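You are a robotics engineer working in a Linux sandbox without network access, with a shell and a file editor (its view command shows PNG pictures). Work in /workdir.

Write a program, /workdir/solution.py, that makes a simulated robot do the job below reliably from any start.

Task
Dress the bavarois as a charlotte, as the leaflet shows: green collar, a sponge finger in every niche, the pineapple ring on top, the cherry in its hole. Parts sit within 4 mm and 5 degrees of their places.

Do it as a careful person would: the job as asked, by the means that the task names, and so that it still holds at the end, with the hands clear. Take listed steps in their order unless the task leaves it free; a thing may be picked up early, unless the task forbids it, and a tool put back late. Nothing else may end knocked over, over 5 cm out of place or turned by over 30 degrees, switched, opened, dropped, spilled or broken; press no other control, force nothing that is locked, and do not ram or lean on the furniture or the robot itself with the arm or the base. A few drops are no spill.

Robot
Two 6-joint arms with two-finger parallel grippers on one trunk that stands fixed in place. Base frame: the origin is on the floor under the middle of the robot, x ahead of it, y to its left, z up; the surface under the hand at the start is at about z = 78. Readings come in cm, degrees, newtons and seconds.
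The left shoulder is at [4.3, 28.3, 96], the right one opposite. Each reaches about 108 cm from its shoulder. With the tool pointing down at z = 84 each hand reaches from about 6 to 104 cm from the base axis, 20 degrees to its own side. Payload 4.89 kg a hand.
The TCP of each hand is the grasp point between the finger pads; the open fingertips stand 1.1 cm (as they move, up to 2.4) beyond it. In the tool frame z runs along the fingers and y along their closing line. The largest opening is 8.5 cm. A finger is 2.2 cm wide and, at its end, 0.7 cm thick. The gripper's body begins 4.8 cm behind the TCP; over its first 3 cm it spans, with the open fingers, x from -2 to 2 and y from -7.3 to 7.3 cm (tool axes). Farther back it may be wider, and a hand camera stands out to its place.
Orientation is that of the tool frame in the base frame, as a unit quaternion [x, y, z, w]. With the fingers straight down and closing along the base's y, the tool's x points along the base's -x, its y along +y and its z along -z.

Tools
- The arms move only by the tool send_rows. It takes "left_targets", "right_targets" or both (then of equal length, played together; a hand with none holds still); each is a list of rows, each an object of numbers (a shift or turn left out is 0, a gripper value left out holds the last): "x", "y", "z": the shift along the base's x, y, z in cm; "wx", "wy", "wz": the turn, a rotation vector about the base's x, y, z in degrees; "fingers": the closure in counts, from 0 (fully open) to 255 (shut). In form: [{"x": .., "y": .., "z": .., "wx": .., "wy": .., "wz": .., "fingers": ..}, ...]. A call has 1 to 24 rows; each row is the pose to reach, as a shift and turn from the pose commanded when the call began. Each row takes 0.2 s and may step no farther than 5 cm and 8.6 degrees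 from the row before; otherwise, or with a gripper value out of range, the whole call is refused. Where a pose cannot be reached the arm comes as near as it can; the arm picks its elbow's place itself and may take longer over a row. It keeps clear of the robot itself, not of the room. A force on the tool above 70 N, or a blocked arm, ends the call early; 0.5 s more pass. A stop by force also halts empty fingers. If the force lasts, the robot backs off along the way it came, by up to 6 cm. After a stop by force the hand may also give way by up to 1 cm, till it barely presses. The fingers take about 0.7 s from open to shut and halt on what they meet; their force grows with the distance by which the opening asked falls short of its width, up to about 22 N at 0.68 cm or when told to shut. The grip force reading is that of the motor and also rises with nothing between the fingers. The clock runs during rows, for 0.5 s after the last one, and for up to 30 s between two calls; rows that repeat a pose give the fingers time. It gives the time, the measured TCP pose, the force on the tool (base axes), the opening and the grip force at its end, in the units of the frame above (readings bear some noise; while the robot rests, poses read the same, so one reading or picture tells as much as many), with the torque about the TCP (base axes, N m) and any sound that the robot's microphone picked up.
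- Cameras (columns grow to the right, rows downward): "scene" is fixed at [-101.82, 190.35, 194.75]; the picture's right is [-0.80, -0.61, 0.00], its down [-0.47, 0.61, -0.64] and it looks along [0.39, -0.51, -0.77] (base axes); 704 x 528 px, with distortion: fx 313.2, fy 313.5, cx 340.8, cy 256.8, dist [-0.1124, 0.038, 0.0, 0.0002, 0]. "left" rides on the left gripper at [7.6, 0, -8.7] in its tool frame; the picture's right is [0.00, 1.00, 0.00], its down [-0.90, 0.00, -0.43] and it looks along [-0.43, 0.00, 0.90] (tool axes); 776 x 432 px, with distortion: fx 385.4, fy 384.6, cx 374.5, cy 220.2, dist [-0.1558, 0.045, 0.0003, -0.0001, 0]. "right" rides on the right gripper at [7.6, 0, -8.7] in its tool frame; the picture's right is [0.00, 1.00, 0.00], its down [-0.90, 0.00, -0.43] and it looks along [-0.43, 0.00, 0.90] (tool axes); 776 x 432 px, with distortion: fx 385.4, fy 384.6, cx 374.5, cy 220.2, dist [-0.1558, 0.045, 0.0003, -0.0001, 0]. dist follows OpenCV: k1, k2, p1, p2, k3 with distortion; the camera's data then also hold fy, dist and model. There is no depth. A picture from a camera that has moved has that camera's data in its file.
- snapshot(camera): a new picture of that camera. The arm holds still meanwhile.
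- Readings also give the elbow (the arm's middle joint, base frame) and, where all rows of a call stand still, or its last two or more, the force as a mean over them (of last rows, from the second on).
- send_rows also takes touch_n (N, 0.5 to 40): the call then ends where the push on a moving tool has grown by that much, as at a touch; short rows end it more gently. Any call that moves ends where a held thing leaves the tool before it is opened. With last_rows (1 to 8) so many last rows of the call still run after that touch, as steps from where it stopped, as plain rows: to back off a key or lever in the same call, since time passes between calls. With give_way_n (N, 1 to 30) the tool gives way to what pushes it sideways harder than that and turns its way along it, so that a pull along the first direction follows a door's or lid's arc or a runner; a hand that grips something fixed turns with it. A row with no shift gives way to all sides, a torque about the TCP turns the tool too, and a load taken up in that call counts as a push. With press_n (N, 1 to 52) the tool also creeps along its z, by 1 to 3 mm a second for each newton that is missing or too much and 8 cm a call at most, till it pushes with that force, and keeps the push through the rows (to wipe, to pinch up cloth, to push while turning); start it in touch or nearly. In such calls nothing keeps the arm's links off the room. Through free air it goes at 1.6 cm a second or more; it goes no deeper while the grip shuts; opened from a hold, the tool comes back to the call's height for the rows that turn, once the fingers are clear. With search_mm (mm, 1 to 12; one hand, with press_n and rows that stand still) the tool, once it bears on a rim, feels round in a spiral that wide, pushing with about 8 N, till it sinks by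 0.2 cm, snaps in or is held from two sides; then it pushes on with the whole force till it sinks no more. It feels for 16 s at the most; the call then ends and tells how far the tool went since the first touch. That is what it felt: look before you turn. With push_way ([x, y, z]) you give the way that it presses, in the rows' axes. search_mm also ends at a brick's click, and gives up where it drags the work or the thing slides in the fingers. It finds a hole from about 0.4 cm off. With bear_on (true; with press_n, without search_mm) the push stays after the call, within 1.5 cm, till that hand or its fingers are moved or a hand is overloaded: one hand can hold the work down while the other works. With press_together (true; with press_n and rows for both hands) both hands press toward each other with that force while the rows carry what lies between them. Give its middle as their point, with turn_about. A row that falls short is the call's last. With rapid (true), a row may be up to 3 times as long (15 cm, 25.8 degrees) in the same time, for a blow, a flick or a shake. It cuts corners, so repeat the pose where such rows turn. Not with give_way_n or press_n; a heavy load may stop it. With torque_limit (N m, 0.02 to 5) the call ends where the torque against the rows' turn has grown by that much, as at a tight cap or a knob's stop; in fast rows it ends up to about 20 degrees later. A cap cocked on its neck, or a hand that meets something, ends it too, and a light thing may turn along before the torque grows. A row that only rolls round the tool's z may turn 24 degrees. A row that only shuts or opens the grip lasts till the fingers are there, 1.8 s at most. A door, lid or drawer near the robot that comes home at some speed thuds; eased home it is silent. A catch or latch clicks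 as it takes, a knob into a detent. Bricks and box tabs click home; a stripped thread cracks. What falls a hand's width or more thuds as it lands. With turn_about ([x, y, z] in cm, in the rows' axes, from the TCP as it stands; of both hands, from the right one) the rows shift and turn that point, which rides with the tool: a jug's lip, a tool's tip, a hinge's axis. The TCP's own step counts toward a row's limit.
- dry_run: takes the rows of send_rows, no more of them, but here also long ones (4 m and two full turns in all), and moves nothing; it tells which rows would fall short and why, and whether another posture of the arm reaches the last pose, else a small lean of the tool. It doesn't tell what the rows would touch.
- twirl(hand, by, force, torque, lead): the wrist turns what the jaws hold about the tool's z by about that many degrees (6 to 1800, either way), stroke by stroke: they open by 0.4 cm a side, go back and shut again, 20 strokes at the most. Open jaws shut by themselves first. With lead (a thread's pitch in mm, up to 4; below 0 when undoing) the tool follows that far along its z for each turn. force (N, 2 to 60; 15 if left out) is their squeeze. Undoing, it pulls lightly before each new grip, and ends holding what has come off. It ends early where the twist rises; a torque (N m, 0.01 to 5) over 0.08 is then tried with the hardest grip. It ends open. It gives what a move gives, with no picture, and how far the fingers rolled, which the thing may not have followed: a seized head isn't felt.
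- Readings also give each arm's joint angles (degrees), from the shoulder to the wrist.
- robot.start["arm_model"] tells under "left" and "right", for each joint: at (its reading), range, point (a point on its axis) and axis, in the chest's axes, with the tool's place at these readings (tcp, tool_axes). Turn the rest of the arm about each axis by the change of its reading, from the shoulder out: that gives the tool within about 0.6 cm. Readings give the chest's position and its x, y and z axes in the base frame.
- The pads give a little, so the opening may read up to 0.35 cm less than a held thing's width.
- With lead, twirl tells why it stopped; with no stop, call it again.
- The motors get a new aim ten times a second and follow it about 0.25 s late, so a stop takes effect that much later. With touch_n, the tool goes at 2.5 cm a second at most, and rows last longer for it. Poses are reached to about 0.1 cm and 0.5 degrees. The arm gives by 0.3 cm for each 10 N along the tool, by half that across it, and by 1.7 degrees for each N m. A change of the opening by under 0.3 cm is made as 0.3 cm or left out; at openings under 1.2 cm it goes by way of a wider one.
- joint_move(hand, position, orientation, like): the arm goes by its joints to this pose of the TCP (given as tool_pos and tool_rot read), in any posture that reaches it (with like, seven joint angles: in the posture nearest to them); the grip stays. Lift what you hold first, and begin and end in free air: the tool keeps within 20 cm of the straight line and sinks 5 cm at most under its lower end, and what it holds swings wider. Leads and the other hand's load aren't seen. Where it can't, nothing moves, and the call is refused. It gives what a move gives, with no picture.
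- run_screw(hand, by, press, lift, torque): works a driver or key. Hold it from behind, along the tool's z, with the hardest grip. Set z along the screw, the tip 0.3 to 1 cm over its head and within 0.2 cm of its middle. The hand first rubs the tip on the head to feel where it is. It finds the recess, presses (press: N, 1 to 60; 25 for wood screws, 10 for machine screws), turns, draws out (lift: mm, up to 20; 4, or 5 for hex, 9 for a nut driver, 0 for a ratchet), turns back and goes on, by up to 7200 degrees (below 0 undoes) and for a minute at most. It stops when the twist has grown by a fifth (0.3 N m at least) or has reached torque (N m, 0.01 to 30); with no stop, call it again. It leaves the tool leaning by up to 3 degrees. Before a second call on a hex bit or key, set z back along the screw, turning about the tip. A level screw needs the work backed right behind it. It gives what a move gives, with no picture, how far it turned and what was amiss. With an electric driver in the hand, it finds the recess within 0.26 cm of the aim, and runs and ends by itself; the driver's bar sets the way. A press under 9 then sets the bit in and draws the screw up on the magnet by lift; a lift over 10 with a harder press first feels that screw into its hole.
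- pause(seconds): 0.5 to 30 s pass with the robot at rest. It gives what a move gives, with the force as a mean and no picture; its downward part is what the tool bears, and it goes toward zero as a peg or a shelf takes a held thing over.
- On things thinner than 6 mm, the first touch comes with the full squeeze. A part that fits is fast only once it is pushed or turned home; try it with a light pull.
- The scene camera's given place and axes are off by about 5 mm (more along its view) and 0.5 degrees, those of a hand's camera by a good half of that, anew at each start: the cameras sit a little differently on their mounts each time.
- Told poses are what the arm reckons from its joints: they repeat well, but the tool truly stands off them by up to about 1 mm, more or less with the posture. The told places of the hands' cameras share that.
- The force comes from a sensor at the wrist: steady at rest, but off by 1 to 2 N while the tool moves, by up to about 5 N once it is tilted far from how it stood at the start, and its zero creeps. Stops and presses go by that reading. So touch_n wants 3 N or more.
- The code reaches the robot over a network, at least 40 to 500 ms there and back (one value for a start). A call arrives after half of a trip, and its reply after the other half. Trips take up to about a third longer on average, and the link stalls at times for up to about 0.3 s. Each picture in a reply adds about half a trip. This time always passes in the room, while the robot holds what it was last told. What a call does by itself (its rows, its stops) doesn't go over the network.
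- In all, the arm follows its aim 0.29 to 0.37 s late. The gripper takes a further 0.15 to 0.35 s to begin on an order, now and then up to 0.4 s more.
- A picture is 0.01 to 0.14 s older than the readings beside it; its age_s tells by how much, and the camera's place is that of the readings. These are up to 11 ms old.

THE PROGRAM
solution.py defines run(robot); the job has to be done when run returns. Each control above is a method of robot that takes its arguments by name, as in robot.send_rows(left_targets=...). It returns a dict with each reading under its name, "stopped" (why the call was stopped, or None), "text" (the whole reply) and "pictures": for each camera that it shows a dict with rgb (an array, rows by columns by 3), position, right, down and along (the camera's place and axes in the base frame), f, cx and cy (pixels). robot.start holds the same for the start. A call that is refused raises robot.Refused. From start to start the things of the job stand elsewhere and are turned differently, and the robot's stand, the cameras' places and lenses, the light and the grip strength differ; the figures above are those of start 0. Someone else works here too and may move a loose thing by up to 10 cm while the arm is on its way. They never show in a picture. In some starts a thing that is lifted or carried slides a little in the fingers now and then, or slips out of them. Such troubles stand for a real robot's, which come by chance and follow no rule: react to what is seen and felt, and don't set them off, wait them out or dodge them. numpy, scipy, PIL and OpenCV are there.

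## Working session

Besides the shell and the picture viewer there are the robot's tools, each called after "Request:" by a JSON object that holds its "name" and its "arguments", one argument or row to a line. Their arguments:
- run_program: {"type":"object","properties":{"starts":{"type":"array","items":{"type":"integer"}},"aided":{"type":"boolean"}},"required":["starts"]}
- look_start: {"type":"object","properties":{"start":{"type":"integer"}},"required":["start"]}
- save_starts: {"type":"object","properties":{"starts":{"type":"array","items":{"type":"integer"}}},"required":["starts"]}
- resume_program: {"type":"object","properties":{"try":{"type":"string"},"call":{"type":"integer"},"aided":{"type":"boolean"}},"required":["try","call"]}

Start 0 reads:
time_s: 0.0
left_tool_pos: [51.24, 22.78, 107.76]
left_tool_rot: [0.0, 1.0, 0.0, 0.0]
left_force: [0.0, 0.0, 0.0]
left_moment: [0.0, 0.0, 0.0]
left_width: 8.52
left_finger_force: 0.0
left_joint angles: [7.2, -1.9, 0.0, 101.4, 99.5, 90.0, 7.2]
left_elbow: [4.5, 41.51, 138.48]
right_tool_pos: [53.32, -17.09, 104.38]
right_tool_rot: [0.0, 1.0, 0.0, -0.001]
right_force: [0.0, 0.0, 0.0]
right_moment: [0.0, 0.0, 0.0]
right_width: 8.52
right_finger_force: 0.1
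right_joint angles: [13.2, 5.2, 0.0, 99.2, 104.3, 90.0, 13.3]
right_elbow: [9.6, -40.4, 138.31]
chest position: [-0.01, 0.01, 96.01]
chest axes: [[1.0, -0.0002, 0.0], [0.0002, 1.0, 0.0], [0.0, 0.0, 1.0]]
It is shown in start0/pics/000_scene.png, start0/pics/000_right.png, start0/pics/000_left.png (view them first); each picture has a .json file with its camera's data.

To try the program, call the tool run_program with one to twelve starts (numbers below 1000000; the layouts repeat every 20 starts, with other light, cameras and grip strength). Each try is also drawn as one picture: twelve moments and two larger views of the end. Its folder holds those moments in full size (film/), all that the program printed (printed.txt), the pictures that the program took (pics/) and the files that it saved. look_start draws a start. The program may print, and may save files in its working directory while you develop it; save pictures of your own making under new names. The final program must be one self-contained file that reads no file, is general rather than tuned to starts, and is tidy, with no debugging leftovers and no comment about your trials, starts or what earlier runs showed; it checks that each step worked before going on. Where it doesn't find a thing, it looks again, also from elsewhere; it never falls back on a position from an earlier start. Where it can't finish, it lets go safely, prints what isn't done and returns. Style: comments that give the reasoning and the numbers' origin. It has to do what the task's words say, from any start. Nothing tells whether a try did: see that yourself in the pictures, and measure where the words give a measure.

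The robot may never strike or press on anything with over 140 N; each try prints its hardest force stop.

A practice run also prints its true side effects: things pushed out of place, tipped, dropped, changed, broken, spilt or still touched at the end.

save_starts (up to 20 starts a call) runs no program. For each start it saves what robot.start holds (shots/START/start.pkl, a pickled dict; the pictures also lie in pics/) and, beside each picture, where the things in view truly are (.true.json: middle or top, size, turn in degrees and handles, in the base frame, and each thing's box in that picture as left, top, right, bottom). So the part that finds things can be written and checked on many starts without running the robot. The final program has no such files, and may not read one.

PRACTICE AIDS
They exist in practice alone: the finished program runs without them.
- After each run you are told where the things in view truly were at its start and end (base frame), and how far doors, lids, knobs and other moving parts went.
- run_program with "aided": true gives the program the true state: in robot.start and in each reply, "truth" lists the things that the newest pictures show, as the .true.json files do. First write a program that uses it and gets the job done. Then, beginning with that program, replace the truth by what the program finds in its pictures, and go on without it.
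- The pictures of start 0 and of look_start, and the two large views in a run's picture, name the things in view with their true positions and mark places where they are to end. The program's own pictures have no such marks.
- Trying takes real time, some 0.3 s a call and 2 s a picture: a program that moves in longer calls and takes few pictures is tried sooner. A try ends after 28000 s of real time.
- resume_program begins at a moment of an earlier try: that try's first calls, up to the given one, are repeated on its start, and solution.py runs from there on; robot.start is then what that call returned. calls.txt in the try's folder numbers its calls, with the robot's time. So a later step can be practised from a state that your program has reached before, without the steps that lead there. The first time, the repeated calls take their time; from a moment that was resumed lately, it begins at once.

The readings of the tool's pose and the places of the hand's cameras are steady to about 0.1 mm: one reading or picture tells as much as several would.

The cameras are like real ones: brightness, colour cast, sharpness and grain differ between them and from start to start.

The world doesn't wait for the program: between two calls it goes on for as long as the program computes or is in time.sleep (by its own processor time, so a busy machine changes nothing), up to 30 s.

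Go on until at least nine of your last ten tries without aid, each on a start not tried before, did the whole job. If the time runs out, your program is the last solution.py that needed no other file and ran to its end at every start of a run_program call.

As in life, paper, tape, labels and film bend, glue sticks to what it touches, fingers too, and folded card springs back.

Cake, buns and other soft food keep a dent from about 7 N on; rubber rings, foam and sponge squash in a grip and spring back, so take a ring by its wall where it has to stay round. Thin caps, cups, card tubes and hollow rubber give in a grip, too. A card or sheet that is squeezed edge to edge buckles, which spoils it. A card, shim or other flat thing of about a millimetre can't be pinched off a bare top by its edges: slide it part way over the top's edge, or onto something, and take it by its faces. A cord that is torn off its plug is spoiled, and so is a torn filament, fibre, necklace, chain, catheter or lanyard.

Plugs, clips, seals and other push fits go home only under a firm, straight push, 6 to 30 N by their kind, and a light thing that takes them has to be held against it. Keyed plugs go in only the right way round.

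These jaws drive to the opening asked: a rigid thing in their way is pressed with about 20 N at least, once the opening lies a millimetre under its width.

```bash
cd /workdir; ls -laR . | head -50; cat start0/pics/*.json; nproc; python3 -c "import cv2, numpy, scipy; print(cv2.__version__, numpy.__version__, scipy.__version__)"
```

```text
.:
total 16
drwxr-xr-x  4 agent agent 4096 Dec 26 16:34 .
drwxr-xr-x 22 root  root  4096 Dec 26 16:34 ..
drwxr-xr-x  2 agent agent 4096 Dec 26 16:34 pics
drwxr-xr-x  3 agent agent 4096 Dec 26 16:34 start0

./pics:
total 8
drwxr-xr-x 2 agent agent 4096 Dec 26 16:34 .
drwxr-xr-x 4 agent agent 4096 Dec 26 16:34 ..

./start0:
total 12
drwxr-xr-x 3 agent agent 4096 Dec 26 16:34 .
drwxr-xr-x 4 agent agent 4096 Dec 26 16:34 ..
drwxr-xr-x 2 agent agent 4096 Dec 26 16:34 pics

./start0/pics:
total 1300
drwxr-xr-x 2 agent agent   4096 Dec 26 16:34 .
drwxr-xr-x 3 agent agent   4096 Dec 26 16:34 ..
-rw-r--r-- 1 agent agent    270 Jan  1  1970 000_left.json
-rw-r--r-- 1 agent agent 443286 Jan  1  1970 000_left.png
-rw-r--r-- 1 agent agent    270 Jan  1  1970 000_right.json
-rw-r--r-- 1 agent agent 396405 Jan  1  1970 000_right.png
-rw-r--r-- 1 agent agent    272 Jan  1  1970 000_scene.json
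-rw-r--r-- 1 agent agent 464653 Jan  1  1970 000_scene.png
{"position": [43.61, 22.91, 116.36], "right": [0.0001, 1.0, -0.0001], "down": [0.9026, -0.0, 0.4305], "along": [0.4305, -0.0002, -0.9026], "f": 385.4, "cx": 374.5, "cy": 220.2, "fy": 384.6, "dist": [-0.1558, 0.045, 0.0003, -0.0001, 0], "model": "radial", "age_s": 0.036}{"position": [45.69, -17.19, 113.08], "right": [0.0003, 1.0, 0.0001], "down": [0.9033, -0.0003, 0.4291], "along": [0.4291, -0.0, -0.9033], "f": 385.4, "cx": 374.5, "cy": 220.2, "fy": 384.6, "dist": [-0.1558, 0.045, 0.0003, -0.0001, 0], "model": "radial", "age_s": 0.031}{"position": [-101.82, 190.35, 194.75], "right": [-0.7955, -0.606, 0.0], "down": [-0.4664, 0.6122, -0.6385], "along": [0.3869, -0.5079, -0.7696], "f": 313.2, "cx": 340.8, "cy": 256.8, "fy": 313.5, "dist": [-0.1124, 0.038, 0.0, 0.0002, 0], "model": "radial", "age_s": 0.07}2
4.12.0 2.3.5 1.16.1
```

View /workdir/start0/pics/000_scene.png

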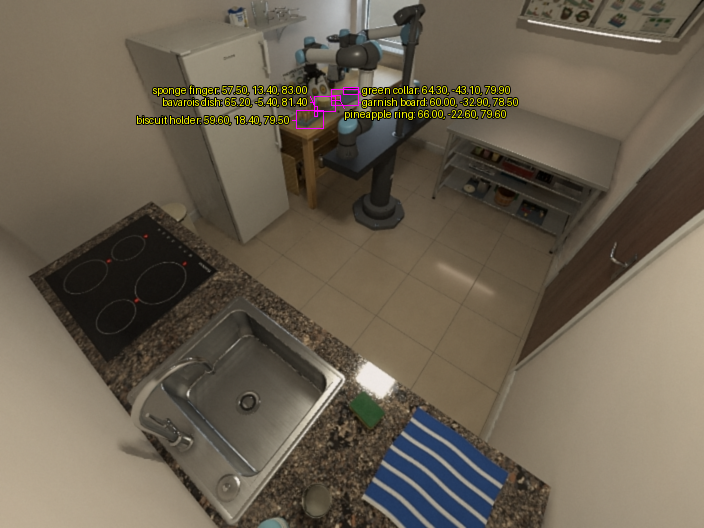

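View /workdir/start0/pics/000_right.png

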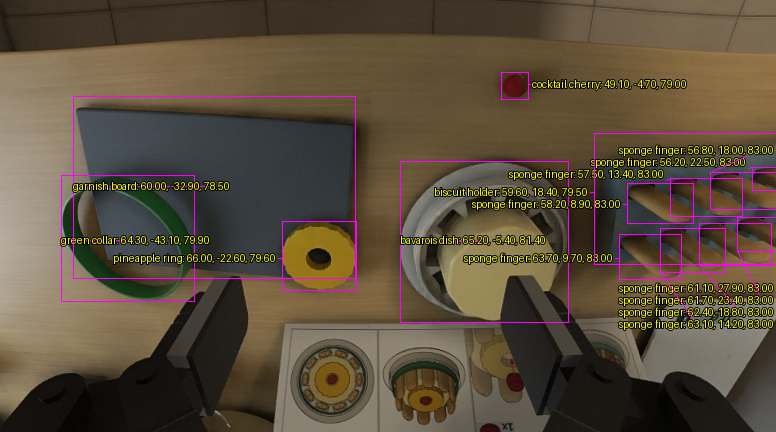

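View /workdir/start0/pics/000_left.png

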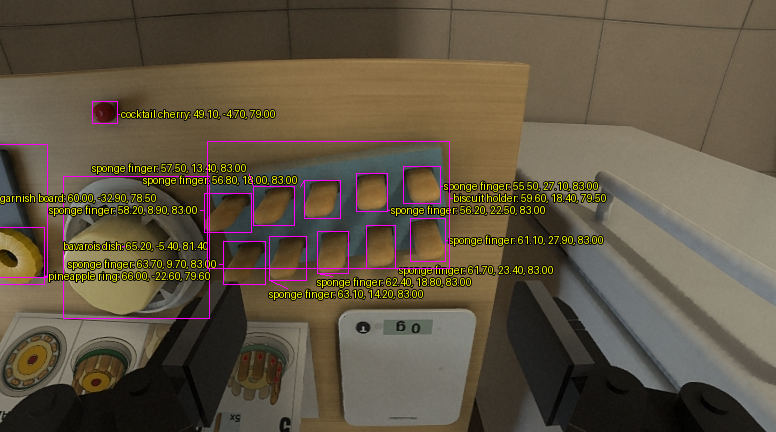

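Request:
{"name": "save_starts", "arguments": {
  "starts": [0,1,2,3,4,5,6,7,8,9,10,11,12,13,14,15,16,17,18,19]
}}

```text
shots/0: start.pkl, pics/000_scene.true.json, pics/000_right.true.json, pics/000_left.true.json
shots/1: start.pkl, pics/000_scene.true.json, pics/000_right.true.json, pics/000_left.true.json
shots/2: start.pkl, pics/000_scene.true.json, pics/000_right.true.json, pics/000_left.true.json
shots/3: start.pkl, pics/000_scene.true.json, pics/000_right.true.json, pics/000_left.true.json
shots/4: start.pkl, pics/000_scene.true.json, pics/000_right.true.json, pics/000_left.true.json
shots/5: start.pkl, pics/000_scene.true.json, pics/000_right.true.json, pics/000_left.true.json
shots/6: start.pkl, pics/000_scene.true.json, pics/000_right.true.json, pics/000_left.true.json
shots/7: start.pkl, pics/000_scene.true.json, pics/000_right.true.json, pics/000_left.true.json
shots/8: start.pkl, pics/000_scene.true.json, pics/000_right.true.json, pics/000_left.true.json
shots/9: start.pkl, pics/000_scene.true.json, pics/000_right.true.json, pics/000_left.true.json
shots/10: start.pkl, pics/000_scene.true.json, pics/000_right.true.json, pics/000_left.true.json
shots/11: start.pkl, pics/000_scene.true.json, pics/000_right.true.json, pics/000_left.true.json
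shots/12: start.pkl, pics/000_scene.true.json, pics/000_right.true.json, pics/000_left.true.json
shots/13: start.pkl, pics/000_scene.true.json, pics/000_right.true.json, pics/000_left.true.json
shots/14: start.pkl, pics/000_scene.true.json, pics/000_right.true.json, pics/000_left.true.json
shots/15: start.pkl, pics/000_scene.true.json, pics/000_right.true.json, pics/000_left.true.json
shots/16: start.pkl, pics/000_scene.true.json, pics/000_right.true.json, pics/000_left.true.json
shots/17: start.pkl, pics/000_scene.true.json, pics/000_right.true.json, pics/000_left.true.json
shots/18: start.pkl, pics/000_scene.true.json, pics/000_right.true.json, pics/000_left.true.json
shots/19: start.pkl, pics/000_scene.true.json, pics/000_right.true.json, pics/000_left.true.json
```

```bash
cd /workdir; ls shots/0 shots/0/pics; cat shots/0/pics/000_right.true.json; echo; cat shots/0/pics/000_scene.true.json; python3 -c "
import pickle
s=pickle.load(open('shots/0/start.pkl','rb'))
for k,v in s.items():
    if k=='pictures':
        for c,p in v.items(): print(c,{a:(b if a!='rgb' else b.shape) for a,b in p.items()})
    else: print(k,v)
"
```

```text
shots/0:
pics
start.pkl

shots/0/pics:
000_left.json
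000_left.png
000_left.true.json
000_right.json
000_right.png
000_right.true.json
000_scene.json
000_scene.png
000_scene.true.json
{"time_s": 0.0, "things": [{"name": "bavarois dish", "centre": [65.2, -5.4, 81.4], "size": [18.0, 18.0, 6.9], "yaw": -91.0, "tilt": 0, "foot_top_z": [78.0, 84.9], "box": [400, 161, 568, 322]}, {"name": "sponge finger", "centre": [55.5, 27.1, 83.0], "size": [2.6, 1.2, 8.5], "yaw": -82.0, "tilt": 0, "foot_top_z": [78.8, 87.3]}, {"name": "sponge finger", "centre": [56.2, 22.5, 83.0], "size": [2.6, 1.2, 8.5], "yaw": -82.0, "tilt": 0, "foot_top_z": [78.8, 87.3], "box": [752, 167, 782, 190]}, {"name": "sponge finger", "centre": [56.8, 18.0, 83.0], "size": [2.6, 1.2, 8.5], "yaw": -82.0, "tilt": 0, "foot_top_z": [78.8, 87.3], "box": [710, 172, 782, 209]}, {"name": "sponge finger", "centre": [57.5, 13.4, 83.0], "size": [2.6, 1.2, 8.5], "yaw": -82.0, "tilt": 0, "foot_top_z": [78.8, 87.3], "box": [670, 178, 742, 216]}, {"name": "sponge finger", "centre": [58.2, 8.9, 83.0], "size": [2.6, 1.2, 8.5], "yaw": -82.0, "tilt": 0, "foot_top_z": [78.8, 87.3], "box": [627, 183, 693, 223]}, {"name": "sponge finger", "centre": [61.1, 27.9, 83.0], "size": [2.6, 1.2, 8.5], "yaw": -82.0, "tilt": 0, "foot_top_z": [78.8, 87.3], "box": [777, 214, 782, 224]}, {"name": "sponge finger", "centre": [61.7, 23.4, 83.0], "size": [2.6, 1.2, 8.5], "yaw": -82.0, "tilt": 0, "foot_top_z": [78.8, 87.3], "box": [737, 217, 782, 251]}, {"name": "sponge finger", "centre": [62.4, 18.8, 83.0], "size": [2.6, 1.2, 8.5], "yaw": -82.0, "tilt": 0, "foot_top_z": [78.8, 87.3], "box": [699, 223, 771, 265]}, {"name": "sponge finger", "centre": [63.1, 14.2, 83.0], "size": [2.6, 1.2, 8.5], "yaw": -82.0, "tilt": 0, "foot_top_z": [78.8, 87.3], "box": [660, 228, 725, 272]}, {"name": "sponge finger", "centre":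 [63.7, 9.7, 83.0], "size": [2.6, 1.2, 8.5], "yaw": -82.0, "tilt": 0, "foot_top_z": [78.8, 87.3], "box": [619, 234, 681, 279]}, {"name": "green collar", "centre": [64.3, -43.1, 79.9], "size": [14.1, 14.1, 2.2], "yaw": 75.0, "tilt": 7, "foot_top_z": [77.7, 82.1], "box": [61, 175, 194, 301]}, {"name": "pineapple ring", "centre": [66.0, -22.6, 79.6], "size": [7.4, 7.4, 1.2], "yaw": 84.0, "tilt": 0, "foot_top_z": [79.0, 80.2], "box": [282, 221, 356, 290]}, {"name": "cocktail cherry", "centre": [49.1, -4.7, 79.0], "size": [2.2, 2.2, 2.0], "yaw": 137.0, "tilt": 0, "foot_top_z": [78.0, 80.0], "box": [501, 72, 528, 99]}, {"name": "biscuit holder", "centre": [59.6, 18.4, 79.5], "size": [23.2, 10.4, 3.0], "yaw": -82.0, "tilt": 0, "foot_top_z": [78.0, 81.0], "box": [594, 133, 782, 264]}, {"name": "garnish board", "centre": [60.0, -32.9, 78.5], "size": [27.0, 17.0, 1.0], "yaw": -95.0, "tilt": 0, "foot_top_z": [78.0, 79.0], "box": [73, 96, 355, 278]}]}
{"time_s": 0.0, "things": [{"name": "bavarois dish", "centre": [65.2, -5.4, 81.4], "size": [18.0, 18.0, 6.9], "yaw": -91.0, "tilt": 0, "foot_top_z": [78.0, 84.9], "box": [314, 96, 335, 111]}, {"name": "sponge finger", "centre": [55.5, 27.1, 83.0], "size": [2.6, 1.2, 8.5], "yaw": -82.0, "tilt": 0, "foot_top_z": [78.8, 87.3]}, {"name": "sponge finger", "centre": [56.2, 22.5, 83.0], "size": [2.6, 1.2, 8.5], "yaw": -82.0, "tilt": 0, "foot_top_z": [78.8, 87.3]}, {"name": "sponge finger", "centre": [56.8, 18.0, 83.0], "size": [2.6, 1.2, 8.5], "yaw": -82.0, "tilt": 0, "foot_top_z": [78.8, 87.3]}, {"name": "sponge finger", "centre": [57.5, 13.4, 83.0], "size": [2.6, 1.2, 8.5], "yaw": -82.0, "tilt": 0, "foot_top_z": [78.8, 87.3], "box": [314, 106, 317, 116]}, {"name": "sponge finger", "centre": [58.2, 8.9, 83.0], "size": [2.6, 1.2, 8.5], "yaw":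 -82.0, "tilt": 0, "foot_top_z": [78.8, 87.3]}, {"name": "sponge finger", "centre": [61.1, 27.9, 83.0], "size": [2.6, 1.2, 8.5], "yaw": -82.0, "tilt": 0, "foot_top_z": [78.8, 87.3]}, {"name": "sponge finger", "centre": [61.7, 23.4, 83.0], "size": [2.6, 1.2, 8.5], "yaw": -82.0, "tilt": 0, "foot_top_z": [78.8, 87.3]}, {"name": "sponge finger", "centre": [62.4, 18.8, 83.0], "size": [2.6, 1.2, 8.5], "yaw": -82.0, "tilt": 0, "foot_top_z": [78.8, 87.3]}, {"name": "sponge finger", "centre": [63.1, 14.2, 83.0], "size": [2.6, 1.2, 8.5], "yaw": -82.0, "tilt": 0, "foot_top_z": [78.8, 87.3]}, {"name": "sponge finger", "centre": [63.7, 9.7, 83.0], "size": [2.6, 1.2, 8.5], "yaw": -82.0, "tilt": 0, "foot_top_z": [78.8, 87.3]}, {"name": "green collar", "centre": [64.3, -43.1, 79.9], "size": [14.1, 14.1, 2.2], "yaw": 75.0, "tilt": 7, "foot_top_z": [77.7, 82.1], "box": [343, 87, 358, 94]}, {"name": "pineapple ring", "centre": [66.0, -22.6, 79.6], "size": [7.4, 7.4, 1.2], "yaw": 84.0, "tilt": 0, "foot_top_z": [79.0, 80.2], "box": [331, 95, 340, 100]}, {"name": "cocktail cherry", "centre": [49.1, -4.7, 79.0], "size": [2.2, 2.2, 2.0], "yaw": 137.0, "tilt": 0, "foot_top_z": [78.0, 80.0]}, {"name": "biscuit holder", "centre": [59.6, 18.4, 79.5], "size": [23.2, 10.4, 3.0], "yaw": -82.0, "tilt": 0, "foot_top_z": [78.0, 81.0], "box": [296, 110, 323, 128]}, {"name": "garnish board", "centre": [60.0, -32.9, 78.5], "size": [27.0, 17.0, 1.0], "yaw": -95.0, "tilt": 0, "foot_top_z": [78.0, 79.0], "box": [331, 89, 358, 105]}]}stopped None
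text time_s: 0.0
left_tool_pos: [51.24, 22.78, 107.76]
left_tool_rot: [0.0, 1.0, 0.0, 0.0]
left_force: [0.0, 0.0, 0.0]
left_moment: [0.0, 0.0, 0.0]
left_width: 8.52
left_finger_force: 0.0
left_joint angles: [7.2, -1.9, 0.0, 101.4, 99.5, 90.0, 7.2]
left_elbow: [4.5, 41.51, 138.48]
right_tool_pos: [53.32, -17.09, 104.38]
right_tool_rot: [0.0, 1.0, 0.0, -0.001]
right_force: [0.0, 0.0, 0.0]
right_moment: [0.0, 0.0, 0.0]
right_width: 8.52
right_finger_force: 0.1
right_joint angles: [13.2, 5.2, 0.0, 99.2, 104.3, 90.0, 13.3]
right_elbow: [9.6, -40.4, 138.31]
chest position: [-0.01, 0.01, 96.01]
chest axes: [[1.0, -0.0002, 0.0], [0.0002, 1.0, 0.0], [0.0, 0.0, 1.0]]
time_s 0.0
left_tool_pos [51.24, 22.78, 107.76]
left_tool_rot [0.0, 1.0, 0.0, 0.0]
left_force [0.0, 0.0, 0.0]
left_moment [0.0, 0.0, 0.0]
left_width 8.52
left_finger_force 0.0
left_joint angles [7.2, -1.9, 0.0, 101.4, 99.5, 90.0, 7.2]
left_elbow [4.5, 41.51, 138.48]
right_tool_pos [53.32, -17.09, 104.38]
right_tool_rot [0.0, 1.0, 0.0, -0.001]
right_force [0.0, 0.0, 0.0]
right_moment [0.0, 0.0, 0.0]
right_width 8.52
right_finger_force 0.1
right_joint angles [13.2, 5.2, 0.0, 99.2, 104.3, 90.0, 13.3]
right_elbow [9.6, -40.4, 138.31]
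chest position [-0.01, 0.01, 96.01]
chest axes [[1.0, -0.0002, 0.0], [0.0002, 1.0, 0.0], [0.0, 0.0, 1.0]]
scene {'position': array([-101.82,  190.35,  194.75]), 'right': array([-0.7955, -0.606 ,  0.    ]), 'down': array([-0.4664,  0.6122, -0.6385]), 'along': array([ 0.3869, -0.5079, -0.7696]), 'f': 313.2, 'cx': 340.8, 'cy': 256.8, 'fy': 313.5, 'dist': array([-0.1124,  0.038 ,  0.    ,  0.0002,  0.    ]), 'model': 'radial', 'age_s': 0.07, 'rgb': (528, 704, 3)}
right {'position': array([ 45.69, -17.19, 113.08]), 'right': array([3.e-04, 1.e+00, 1.e-04]), 'down': array([ 9.033e-01, -3.000e-04,  4.291e-01]), 'along': array([ 0.4291, -0.    , -0.9033]), 'f': 385.4, 'cx': 374.5, 'cy': 220.2, 'fy': 384.6, 'dist': array([-1.558e-01,  4.500e-02,  3.000e-04, -1.000e-04,  0.000e+00]), 'model': 'radial', 'age_s': 0.031, 'rgb': (432, 776, 3)}
left {'position': array([ 43.61,  22.91, 116.36]), 'right': array([ 1.e-04,  1.e+00, -1.e-04]), 'down': array([ 0.9026, -0.    ,  0.4305]), 'along': array([ 4.305e-01, -2.000e-04, -9.026e-01]), 'f': 385.4, 'cx': 374.5, 'cy': 220.2, 'fy': 384.6, 'dist': array([-1.558e-01,  4.500e-02,  3.000e-04, -1.000e-04,  0.000e+00]), 'model': 'radial', 'age_s': 0.036, 'rgb': (432, 776, 3)}
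arm_model {'left': {'at': [7.19, -1.87, 0.0, 101.41, 99.55, 90.0, 7.17], 'range': [[-170.0, 170.0], [-95.0, 112.0], [0.0, 0.0], [2.0, 164.0], [-66.0, 273.0], [-170.0, 170.0], [-175.0, 175.0]], 'point': [[6.0, 42.0, 0.0], [4.27, 28.31, 0.0], [4.27, 28.31, 0.0], [4.54, 41.48, 42.48], [42.89, 36.64, 35.98], [41.3, 24.04, 35.98], [51.22, 22.79, 25.98]], 'axis': [[0.0, 0.0, -1.0], [0.1252, 0.9921, 0.0], [0.0, 0.0, 0.0], [0.1252, 0.9921, 0.0], [-0.1252, -0.9921, 0.0], [0.9921, -0.1252, 0.0], [0.0, 0.0, 1.0]], 'slides': [False, False, False, False, False, False, False], 'tcp': [51.22, 22.79, 11.77], 'tool_axes': [[-1.0, 0.0004, 0.0], [0.0004, 1.0, 0.0], [0.0, 0.0, -1.0]]}, 'right': {'at': [13.24, 5.16, 0.0, 99.2, 104.31, 89.97, 13.28], 'range': [[-170.0, 170.0], [-95.0, 112.0], [0.0, 0.0], [2.0, 164.0], [-66.0, 273.0], [-170.0, 170.0], [-175.0, 175.0]], 'point': [[6.0, -42.0, 0.0], [2.84, -28.57, 0.0], [2.84, -28.57, 0.0], [9.56, -40.44, 42.33], [46.53, -31.74, 32.6], [43.62, -19.38, 32.6], [53.34, -17.09, 22.59]], 'axis': [[0.0, 0.0, 1.0], [-0.2291, 0.9734, 0.0], [0.0, 0.0, 0.0], [-0.2291, 0.9734, 0.0], [0.2291, -0.9734, 0.0], [-0.9734, -0.2291, 0.001], [-0.0011, 0.0003, -1.0]], 'slides': [False, False, False, False, False, False, False], 'tcp': [53.33, -17.08, 8.39], 'tool_axes': [[-1.0, 0.0006, 0.0011], [0.0006, 1.0, 0.0003], [-0.0011, 0.0003, -1.0]]}}
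```

```bash
cd /workdir; cat > tab.py <<'E'
import json,glob,pickle
for s in range(20):
    T={}
    for c in ['scene','left','right']:
        for t in json.load(open(f'shots/{s}/pics/000_{c}.true.json'))['things']:
            T[(t['name'],tuple(t['centre']))]=t
    st=pickle.load(open(f'shots/{s}/start.pkl','rb'))
    print('---',s,st['left_tool_pos'],st['right_tool_pos'],st['chest position'], 'nfing',sum(k[0]=='sponge finger' for k in T))
    seen=False
    for k,t in T.items():
        if k[0]=='sponge finger':
            if seen: continue
            seen=True
        print('   ',t['name'],t['centre'],t['size'],t['yaw'],t['tilt'],t['foot_top_z'],{a:b for a,b in t.items() if a not in('name','centre','size','yaw','tilt','foot_top_z','box')})
E
python3 tab.py
python3 - <<'E'
import cv2,numpy as np,pickle
for g in range(4):
    rows=[]
    for s in range(g*5,g*5+5):
        st=pickle.load(open(f'/workdir/shots/{s}/start.pkl','rb'))
        rows.append(np.hstack([st['pictures'][c]['rgb'] for c in ('right','left')]))
    cv2.imwrite(f'/workdir/m{g}.png',np.vstack(rows)[:,:,::-1])
E
```

```text
--- 0 [51.24, 22.78, 107.76] [53.32, -17.09, 104.38] [-0.01, 0.01, 96.01] nfing 10
    bavarois dish [65.2, -5.4, 81.4] [18.0, 18.0, 6.9] -91.0 0 [78.0, 84.9] {}
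    sponge finger [55.5, 27.1, 83.0] [2.6, 1.2, 8.5] -82.0 0 [78.8, 87.3] {}
    green collar [64.3, -43.1, 79.9] [14.1, 14.1, 2.2] 75.0 7 [77.7, 82.1] {}
    pineapple ring [66.0, -22.6, 79.6] [7.4, 7.4, 1.2] 84.0 0 [79.0, 80.2] {}
    cocktail cherry [49.1, -4.7, 79.0] [2.2, 2.2, 2.0] 137.0 0 [78.0, 80.0] {}
    biscuit holder [59.6, 18.4, 79.5] [23.2, 10.4, 3.0] -82.0 0 [78.0, 81.0] {}
    garnish board [60.0, -32.9, 78.5] [27.0, 17.0, 1.0] -95.0 0 [78.0, 79.0] {}
--- 1 [50.64, 24.04, 107.68] [54.18, -14.32, 108.63] [-0.0, 0.02, 96.0] nfing 10
    bavarois dish [63.7, -2.9, 81.4] [18.0, 18.0, 6.9] -93.0 0 [78.0, 84.9] {}
    sponge finger [57.4, 31.6, 83.0] [2.6, 1.2, 8.5] -95.0 0 [78.8, 87.3] {}
    green collar [56.5, -42.1, 80.1] [14.1, 14.1, 2.2] -37.0 0 [79.0, 81.2] {}
    pineapple ring [62.6, -21.7, 79.6] [7.4, 7.4, 1.2] -96.0 0 [79.0, 80.2] {}
    cocktail cherry [46.2, 2.8, 79.0] [2.2, 2.2, 2.0] -44.0 0 [78.0, 80.0] {}
    biscuit holder [59.4, 22.2, 79.5] [23.2, 10.4, 3.0] -95.0 0 [78.0, 81.0] {}
    garnish board [58.2, -30.1, 78.5] [27.0, 17.0, 1.0] -96.0 0 [78.0, 79.0] {}
--- 2 [47.74, 29.4, 111.74] [53.14, -18.03, 104.23] [0.01, 0.01, 96.0] nfing 10
    bavarois dish [71.0, -2.0, 81.4] [18.0, 18.0, 6.9] -85.0 0 [78.0, 84.9] {}
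    sponge finger [66.7, 31.7, 83.0] [2.6, 1.2, 8.5] -90.0 0 [78.8, 87.3] {}
    green collar [66.4, -40.1, 80.1] [14.1, 14.1, 2.2] -37.0 8 [77.8, 82.3] {}
    pineapple ring [79.6, -20.9, 79.2] [7.4, 7.4, 1.2] 164.0 10 [77.8, 80.6] {}
    cocktail cherry [57.4, -20.6, 79.0] [2.2, 2.2, 2.0] 6.0 180 [78.0, 80.0] {}
    garnish board [68.9, -28.9, 78.5] [27.0, 17.0, 1.0] -91.0 0 [78.0, 79.0] {}
    biscuit holder [69.5, 22.5, 79.5] [23.2, 10.4, 3.0] -90.0 0 [78.0, 81.0] {}
--- 3 [60.49, 33.86, 107.4] [53.8, -15.73, 109.85] [-0.0, -0.0, 96.0] nfing 10
    bavarois dish [71.3, 0.2, 81.4] [18.0, 18.0, 6.9] -90.0 0 [78.0, 84.9] {}
    sponge finger [66.7, 31.7, 83.0] [2.6, 1.2, 8.5] -90.0 0 [78.8, 87.3] {}
    green collar [74.1, -40.5, 80.0] [14.1, 14.1, 2.2] -7.0 7 [77.7, 82.2] {}
    pineapple ring [78.4, -21.9, 79.6] [7.4, 7.4, 1.2] -77.0 0 [79.0, 80.2] {}
    cocktail cherry [58.0, -20.4, 79.0] [2.2, 2.2, 2.0] -102.0 0 [78.0, 80.0] {}
    biscuit holder [69.5, 22.5, 79.5] [23.2, 10.4, 3.0] -90.0 0 [78.0, 81.0] {}
    garnish board [70.6, -27.3, 78.5] [27.0, 17.0, 1.0] -84.0 0 [78.0, 79.0] {}
--- 4 [51.2, 22.78, 107.0] [64.81, -20.2, 108.08] [0.01, 0.02, 95.98] nfing 10
    bavarois dish [58.5, -6.5, 81.4] [18.0, 18.0, 6.9] -90.0 0 [78.0, 84.9] {}
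    sponge finger [51.7, 26.7, 83.0] [2.6, 1.2, 8.5] -90.0 0 [78.8, 87.3] {}
    green collar [47.6, -37.4, 80.1] [14.1, 14.1, 2.2] 180.0 0 [79.0, 81.2] {}
    pineapple ring [54.9, -24.0, 79.6] [7.4, 7.4, 1.2] 95.0 0 [79.0, 80.2] {}
    cocktail cherry [46.5, -10.7, 79.0] [2.2, 2.2, 2.0] 55.0 0 [78.0, 80.0] {}
    biscuit holder [54.5, 17.5, 79.5] [23.2, 10.4, 3.0] -90.0 0 [78.0, 81.0] {}
    leaflet [80.5, -6.5, 91.3] [42.0, 19.3, 26.5] -90.0 0 [78.0, 104.5] {}
--- 5 [61.7, 37.08, 109.21] [59.64, -18.78, 106.73] [0.0, -0.01, 96.02] nfing 10
    bavarois dish [62.2, -6.3, 81.4] [18.0, 18.0, 6.9] -99.0 0 [78.0, 84.9] {}
    sponge finger [56.6, 27.1, 83.0] [2.6, 1.2, 8.5] -88.0 0 [78.8, 87.3] {}
    green collar [59.6, -44.9, 80.1] [14.1, 14.1, 2.2] -106.0 0 [79.0, 81.2] {}
    pineapple ring [68.7, -26.7, 79.6] [7.4, 7.4, 1.2] -49.0 16 [77.6, 81.6] {}
    cocktail cherry [53.2, -23.7, 80.0] [2.2, 2.2, 2.0] -45.0 0 [79.0, 81.0] {}
    garnish board [60.2, -35.3, 78.5] [27.0, 17.0, 1.0] -89.0 0 [78.0, 79.0] {}
    leaflet [85.5, -6.5, 91.3] [42.0, 19.3, 26.5] -90.0 0 [78.0, 104.5] {}
--- 6 [59.29, 35.35, 112.83] [46.7, -8.39, 113.89] [-0.01, 0.0, 96.0] nfing 10
    bavarois dish [56.9, 4.4, 81.4] [18.0, 18.0, 6.9] -88.0 0 [78.0, 84.9] {}
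    sponge finger [51.9, 36.4, 83.0] [2.6, 1.2, 8.5] -91.0 0 [78.8, 87.3] {}
    green collar [59.1, -32.4, 80.1] [14.1, 14.1, 2.2] -135.0 0 [79.0, 81.2] {}
    pineapple ring [60.8, -13.2, 79.6] [7.4, 7.4, 1.2] -47.0 0 [79.0, 80.2] {}
    cocktail cherry [42.8, 8.0, 79.0] [2.2, 2.2, 2.0] -83.0 0 [78.0, 80.0] {}
    biscuit holder [54.6, 27.2, 79.5] [23.2, 10.4, 3.0] -91.0 0 [78.0, 81.0] {}Traceback (most recent call last):
  File "/workdir/tab.py", line 14, in <module>
    print('   ',t['name'],t['centre'],t['size'],t['yaw'],t['tilt'],t['foot_top_z'],{a:b for a,b in t.items() if a not in('name','centre','size','yaw','tilt','foot_top_z','box')})
                                      ~^^^^^^^^
KeyError: 'size'
```

View /workdir/m0.png

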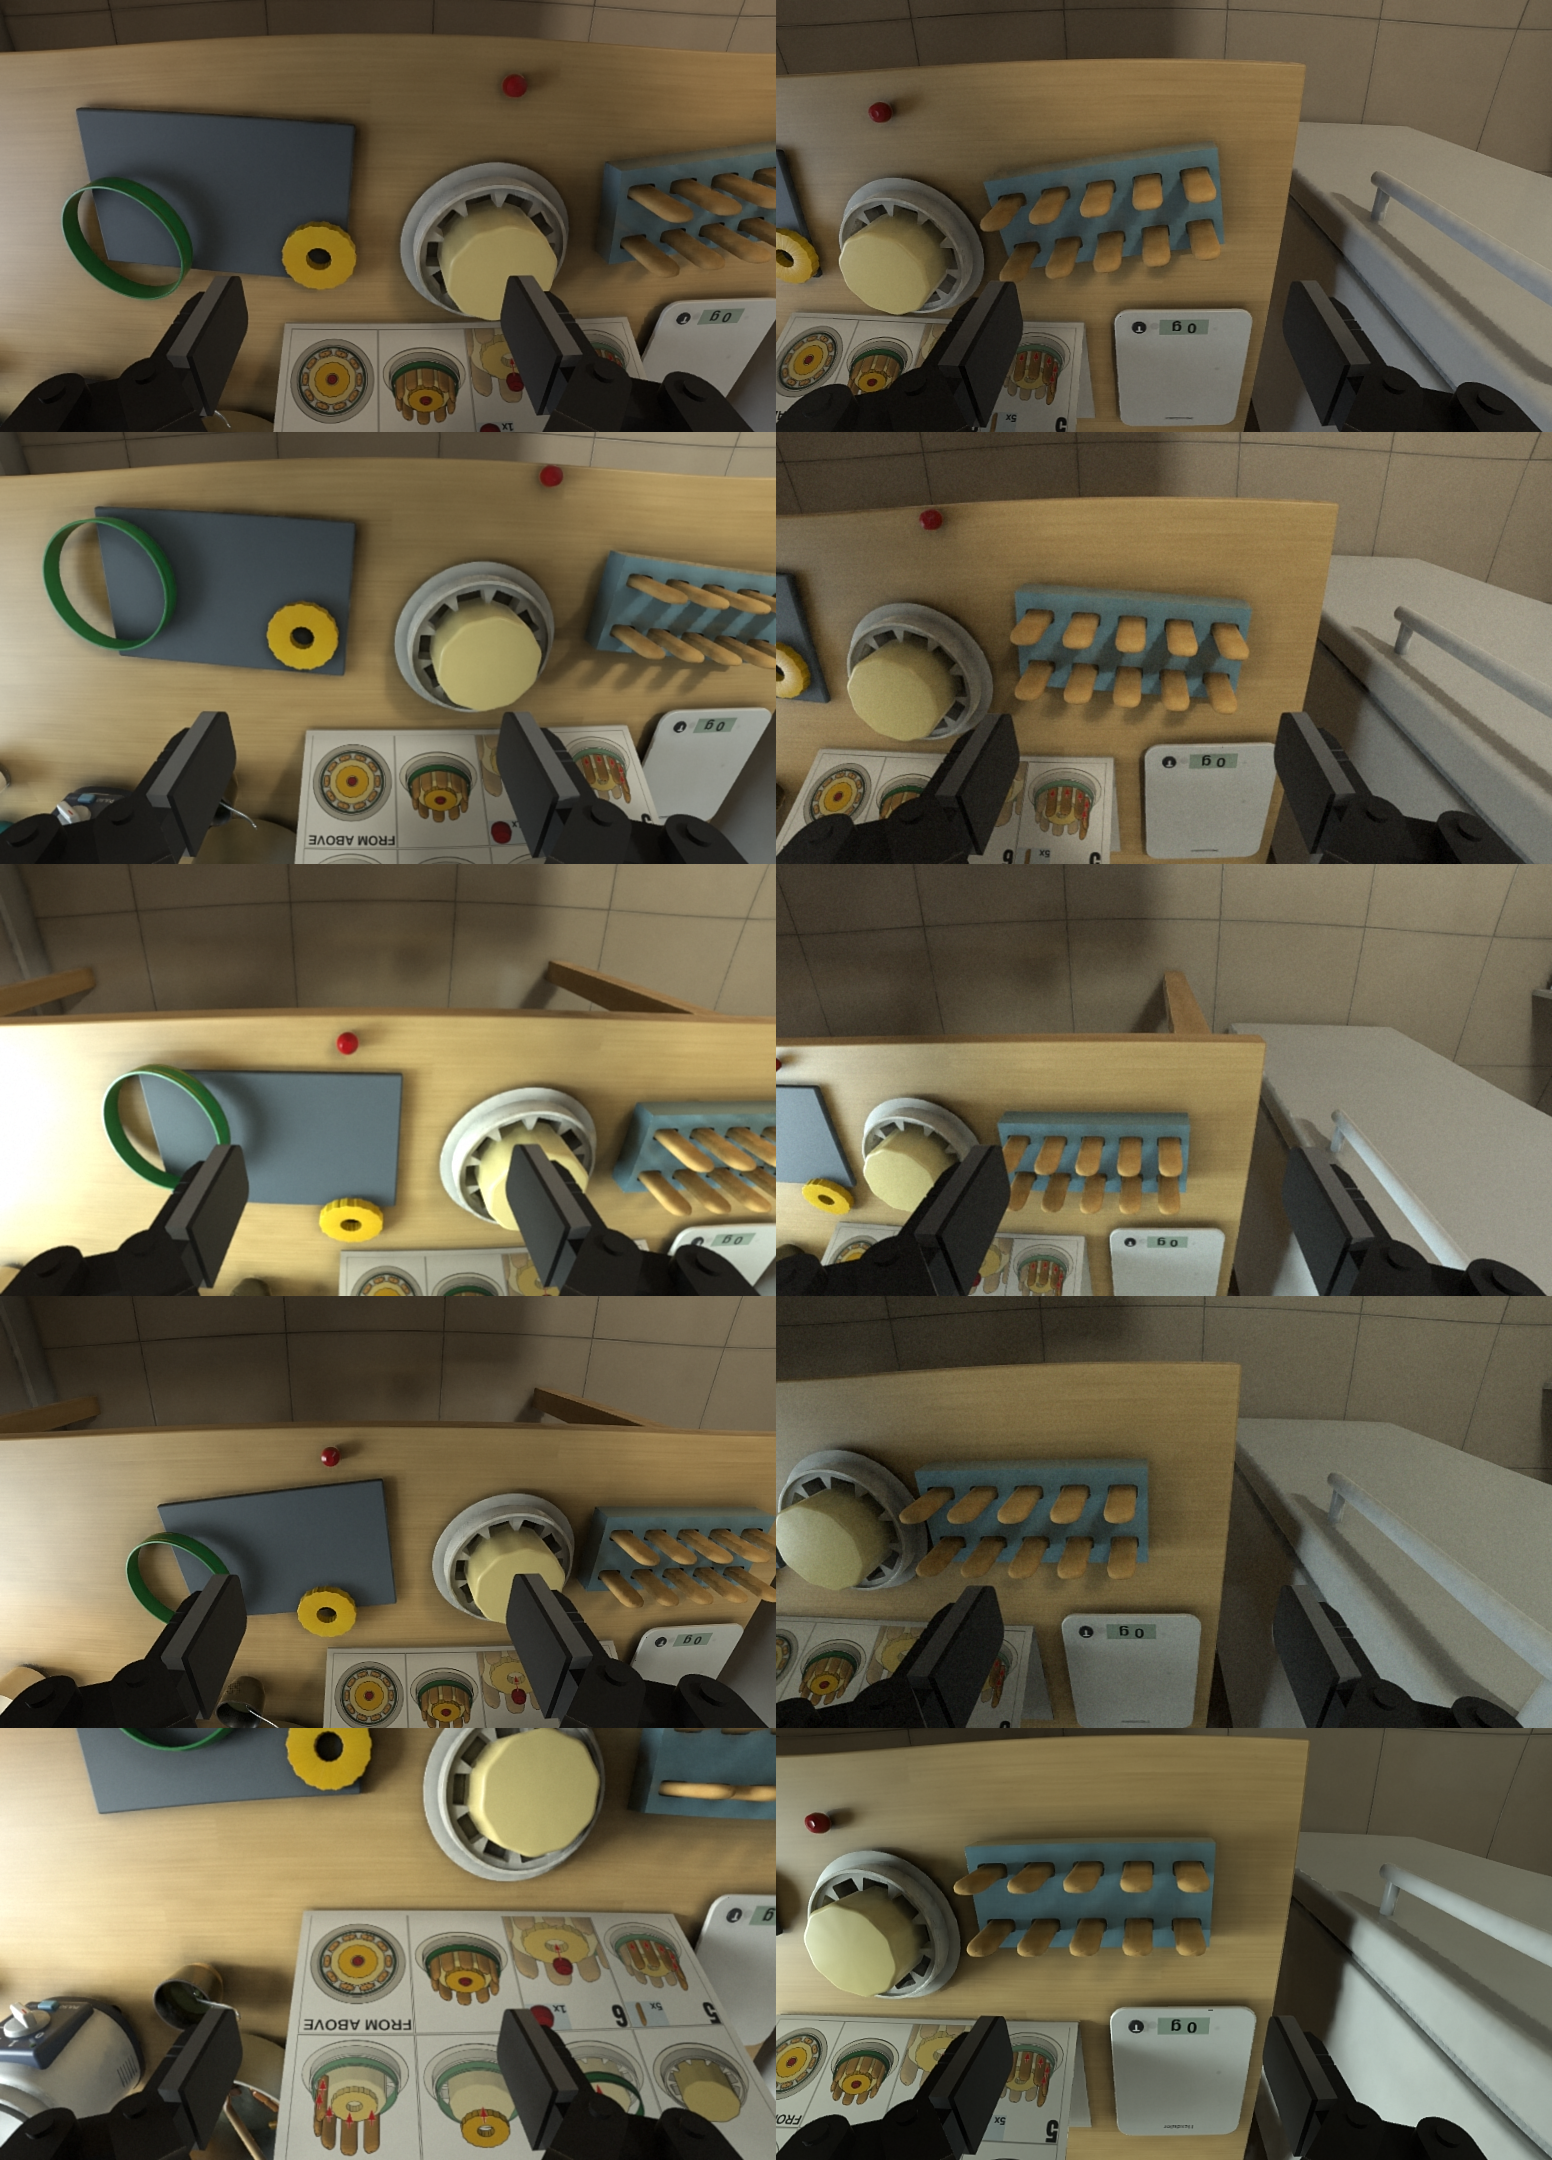

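```bash
cd /workdir; cat > tab.py <<'E'
import json,glob,pickle
for s in range(20):
    T={}
    for c in ['scene','left','right']:
        for t in json.load(open(f'shots/{s}/pics/000_{c}.true.json'))['things']:
            T[(t['name'],tuple(t.get('centre',t.get('top',[]))))]=t
    st=pickle.load(open(f'shots/{s}/start.pkl','rb'))
    print('---',s,st['left_tool_pos'],st['right_tool_pos'], 'nfing',sum(k[0]=='sponge finger' for k in T))
    if s<6: continue
    seen=False
    for k,t in T.items():
        if k[0]=='sponge finger':
            continue
        print('   ',*[b for a,b in t.items() if a not in('box',) and not (a=='size' and k[0] in ('bavarois dish','green collar','pineapple ring','cocktail cherry','biscuit holder','garnish board'))])
E
python3 tab.py
```

```text
--- 0 [51.24, 22.78, 107.76] [53.32, -17.09, 104.38] nfing 10
--- 1 [50.64, 24.04, 107.68] [54.18, -14.32, 108.63] nfing 10
--- 2 [47.74, 29.4, 111.74] [53.14, -18.03, 104.23] nfing 10
--- 3 [60.49, 33.86, 107.4] [53.8, -15.73, 109.85] nfing 10
--- 4 [51.2, 22.78, 107.0] [64.81, -20.2, 108.08] nfing 10
--- 5 [61.7, 37.08, 109.21] [59.64, -18.78, 106.73] nfing 10
--- 6 [59.29, 35.35, 112.83] [46.7, -8.39, 113.89] nfing 10
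    bavarois dish [56.9, 4.4, 81.4] -88.0 0 [78.0, 84.9]
    green collar [59.1, -32.4, 80.1] -135.0 0 [79.0, 81.2]
    pineapple ring [60.8, -13.2, 79.6] -47.0 0 [79.0, 80.2]
    cocktail cherry [42.8, 8.0, 79.0] -83.0 0 [78.0, 80.0]
    biscuit holder [54.6, 27.2, 79.5] -91.0 0 [78.0, 81.0]
    kitchen scale tare button [70.4, 31.5, 79.9] [[70.4, 31.5, 80.1]] slides [0.0, 0.0, -1.0] -0.0 [0.0, 0.2]
--- 7 [51.36, 22.5, 111.18] [69.59, -36.57, 106.04] nfing 10
    bavarois dish [64.5, -11.1, 81.4] -90.0 0 [78.0, 84.9]
    green collar [53.9, -47.0, 79.9] 33.0 7 [77.9, 82.0]
    pineapple ring [51.8, -26.9, 79.6] -128.0 0 [79.0, 80.2]
    cocktail cherry [70.3, -28.1, 79.0] -9.0 0 [78.0, 80.0]
    garnish board [59.0, -37.5, 78.5] -90.0 0 [78.0, 79.0]
    teaspoon [84.2, -42.6, 83.4] [14.0, 2.9, 1.4] -75.0 45 [77.8, 88.9] [[83.8, -41.3, 84.7]]
--- 8 [59.29, 29.38, 109.4] [57.56, -26.18, 104.0] nfing 10
    bavarois dish [63.3, -11.7, 81.4] -88.0 0 [78.0, 84.9]
    green collar [66.1, -45.5, 80.1] 101.0 0 [79.0, 81.2]
    pineapple ring [67.9, -28.9, 79.6] -119.0 0 [79.0, 80.2]
    cocktail cherry [49.8, -14.6, 79.0] 148.0 0 [78.0, 80.0]
    garnish board [61.5, -38.6, 78.5] -84.0 0 [78.0, 79.0]
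    biscuit holder [59.5, 12.5, 79.5] -90.0 0 [78.0, 81.0]
--- 9 [56.25, 40.06, 112.25] [55.2, -9.64, 108.08] nfing 10
    bavarois dish [63.5, -1.5, 81.4] -90.0 0 [78.0, 84.9]
    green collar [62.0, -38.2, 80.1] 130.0 0 [79.0, 81.2]
    pineapple ring [48.6, 4.6, 78.6] 170.0 0 [78.0, 79.2]
    cocktail cherry [74.5, -19.4, 79.0] -68.0 104 [77.6, 80.5]
    garnish board [61.3, -29.5, 78.5] -100.0 0 [78.0, 79.0]
    biscuit holder [59.3, 22.3, 79.5] -91.0 0 [78.0, 81.0]
--- 10 [47.7, 29.39, 113.41] [54.7, -12.13, 104.47] nfing 10
    bavarois dish [68.0, 4.9, 81.4] -92.0 0 [78.0, 84.9]
    green collar [56.8, -32.8, 79.9] 67.0 7 [77.7, 82.2]
    pineapple ring [73.9, -14.1, 79.3] -76.0 11 [77.8, 80.8]
    cocktail cherry [55.6, -11.1, 80.0] -130.0 0 [79.0, 81.0]
    garnish board [63.3, -24.4, 78.5] -92.0 0 [78.0, 79.0]
    biscuit holder [64.5, 27.5, 79.5] -90.0 0 [78.0, 81.0]
--- 11 [53.99, 14.96, 103.9] [55.74, -24.01, 107.06] nfing 10
    bavarois dish [63.7, -16.2, 81.4] -81.0 0 [78.0, 84.9]
    green collar [64.2, -52.3, 80.1] 107.0 0 [79.0, 81.2]
    pineapple ring [55.4, -33.5, 79.6] 169.0 0 [79.0, 80.2]
    cocktail cherry [48.1, -17.2, 79.0] 50.0 0 [78.0, 80.0]
    biscuit holder [59.4, 7.6, 79.5] -87.0 0 [78.0, 81.0]
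    kitchen scale tare button [75.4, 11.5, 79.9] [[75.4, 11.5, 80.1]] slides [0.0, 0.0, -1.0] -0.0 [0.0, 0.2]
--- 12 [54.19, 14.37, 105.81] [49.73, -25.93, 114.63] nfing 10
    bavarois dish [62.2, -10.0, 81.4] -88.0 0 [78.0, 84.9]
    green collar [65.5, -54.2, 79.8] -178.0 6 [77.8, 81.8]
    pineapple ring [67.3, -38.8, 79.6] -21.0 0 [79.0, 80.2]
    cocktail cherry [48.8, -8.1, 79.0] -101.0 0 [78.0, 80.0]
    biscuit holder [59.5, 12.5, 79.5] -90.0 0 [78.0, 81.0]
    kitchen scale tare button [75.4, 16.5, 79.9] [[75.4, 16.5, 80.1]] slides [0.0, 0.0, -1.0] -0.0 [0.0, 0.2]
--- 13 [65.02, 30.79, 105.5] [50.06, -25.15, 113.34] nfing 10
    bavarois dish [66.1, -10.6, 81.4] -85.0 0 [78.0, 84.9]
    green collar [59.9, -45.1, 80.1] -128.0 0 [79.0, 81.2]
    pineapple ring [72.3, -27.4, 79.3] 105.0 12 [77.8, 80.8]
    cocktail cherry [51.8, -7.1, 79.0] -125.0 0 [78.0, 80.0]
    biscuit holder [64.5, 12.5, 79.5] -90.0 0 [78.0, 81.0]
    kitchen scale tare button [80.4, 16.5, 79.9] [[80.4, 16.5, 80.1]] slides [0.0, 0.0, -1.0] -0.0 [0.0, 0.2]
--- 14 [65.34, 27.05, 108.19] [50.65, -23.9, 113.38] nfing 10
    bavarois dish [65.9, -12.5, 81.4] -92.0 0 [78.0, 84.9]
    green collar [69.1, -43.5, 80.1] 166.0 0 [79.0, 81.2]
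    pineapple ring [66.3, -29.1, 79.6] -84.0 0 [79.0, 80.2]
    cocktail cherry [51.8, -36.0, 79.0] 71.0 104 [77.4, 80.7]
    biscuit holder [64.4, 13.9, 79.5] -91.0 0 [78.0, 81.0]
    kitchen scale tare button [80.4, 16.5, 79.9] [[80.4, 16.5, 80.1]] slides [0.0, 0.0, -1.0] -0.0 [0.0, 0.2]
--- 15 [53.97, 15.21, 112.24] [59.42, -33.44, 112.33] nfing 10
    bavarois dish [69.3, -17.7, 81.4] -91.0 0 [78.0, 84.9]
    green collar [66.1, -58.5, 80.0] 80.0 7 [77.9, 82.1]
    pineapple ring [74.0, -36.0, 79.6] 12.0 0 [79.0, 80.2]
    cocktail cherry [52.8, -45.9, 79.0] -84.0 0 [78.0, 80.0]
    biscuit holder [64.4, 6.8, 79.5] -95.0 0 [78.0, 81.0]
    garnish board [65.6, -44.0, 78.5] -90.0 0 [78.0, 79.0]
--- 16 [52.01, 31.74, 105.53] [59.32, -22.42, 105.55] nfing 10
    bavarois dish [72.9, -0.3, 81.4] -86.0 0 [78.0, 84.9]
    green collar [62.2, -40.6, 79.8] -35.0 5 [78.0, 81.5]
    pineapple ring [72.9, -18.0, 79.6] -58.0 0 [79.0, 80.2]
    cocktail cherry [57.8, -27.6, 79.0] -150.0 0 [78.0, 80.0]
    garnish board [67.5, -27.7, 78.5] -84.0 0 [78.0, 79.0]
    biscuit holder [69.5, 22.5, 79.5] -90.0 0 [78.0, 81.0]
--- 17 [64.42, 37.02, 105.37] [58.65, -21.13, 105.4] nfing 10
    bavarois dish [71.0, -4.7, 81.4] -90.0 0 [78.0, 84.9]
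    green collar [70.8, -43.0, 80.0] -39.0 8 [77.6, 82.5]
    pineapple ring [80.1, -20.8, 79.3] -4.0 12 [78.0, 80.7]
    cocktail cherry [57.1, -30.4, 79.0] -129.0 0 [78.0, 80.0]
    garnish board [69.5, -30.6, 78.5] -94.0 0 [78.0, 79.0]
    biscuit holder [69.3, 18.7, 79.5] -100.0 0 [78.0, 81.0]
--- 18 [47.2, 30.24, 113.73] [54.42, -13.13, 109.68] nfing 10
    bavarois dish [73.2, -1.8, 81.4] -92.0 0 [78.0, 84.9]
    green collar [69.3, -41.2, 80.1] 51.0 8 [77.6, 82.6]
    pineapple ring [75.5, -18.7, 79.6] 18.0 0 [79.0, 80.2]
    cocktail cherry [79.4, -26.5, 79.0] -20.0 0 [78.0, 80.0]
    garnish board [69.0, -27.5, 78.5] -90.0 0 [78.0, 79.0]
    biscuit holder [69.3, 21.6, 79.5] -93.0 0 [78.0, 81.0]
--- 19 [56.98, 30.69, 107.3] [58.82, -18.54, 111.33] nfing 10
    bavarois dish [59.6, -5.6, 81.4] -86.0 0 [78.0, 84.9]
    green collar [56.9, -40.8, 80.1] 71.0 0 [79.0, 81.2]
    pineapple ring [44.0, -18.0, 79.3] 94.0 11 [77.7, 80.9]
    cocktail cherry [41.3, -31.5, 79.0] 70.0 0 [78.0, 80.0]
    biscuit holder [54.5, 17.5, 79.5] -90.0 0 [78.0, 81.0]
    kitchen scale tare button [70.4, 21.5, 79.9] [[70.4, 21.5, 80.1]] slides [0.0, 0.0, -1.0] -0.0 [0.0, 0.2]
```

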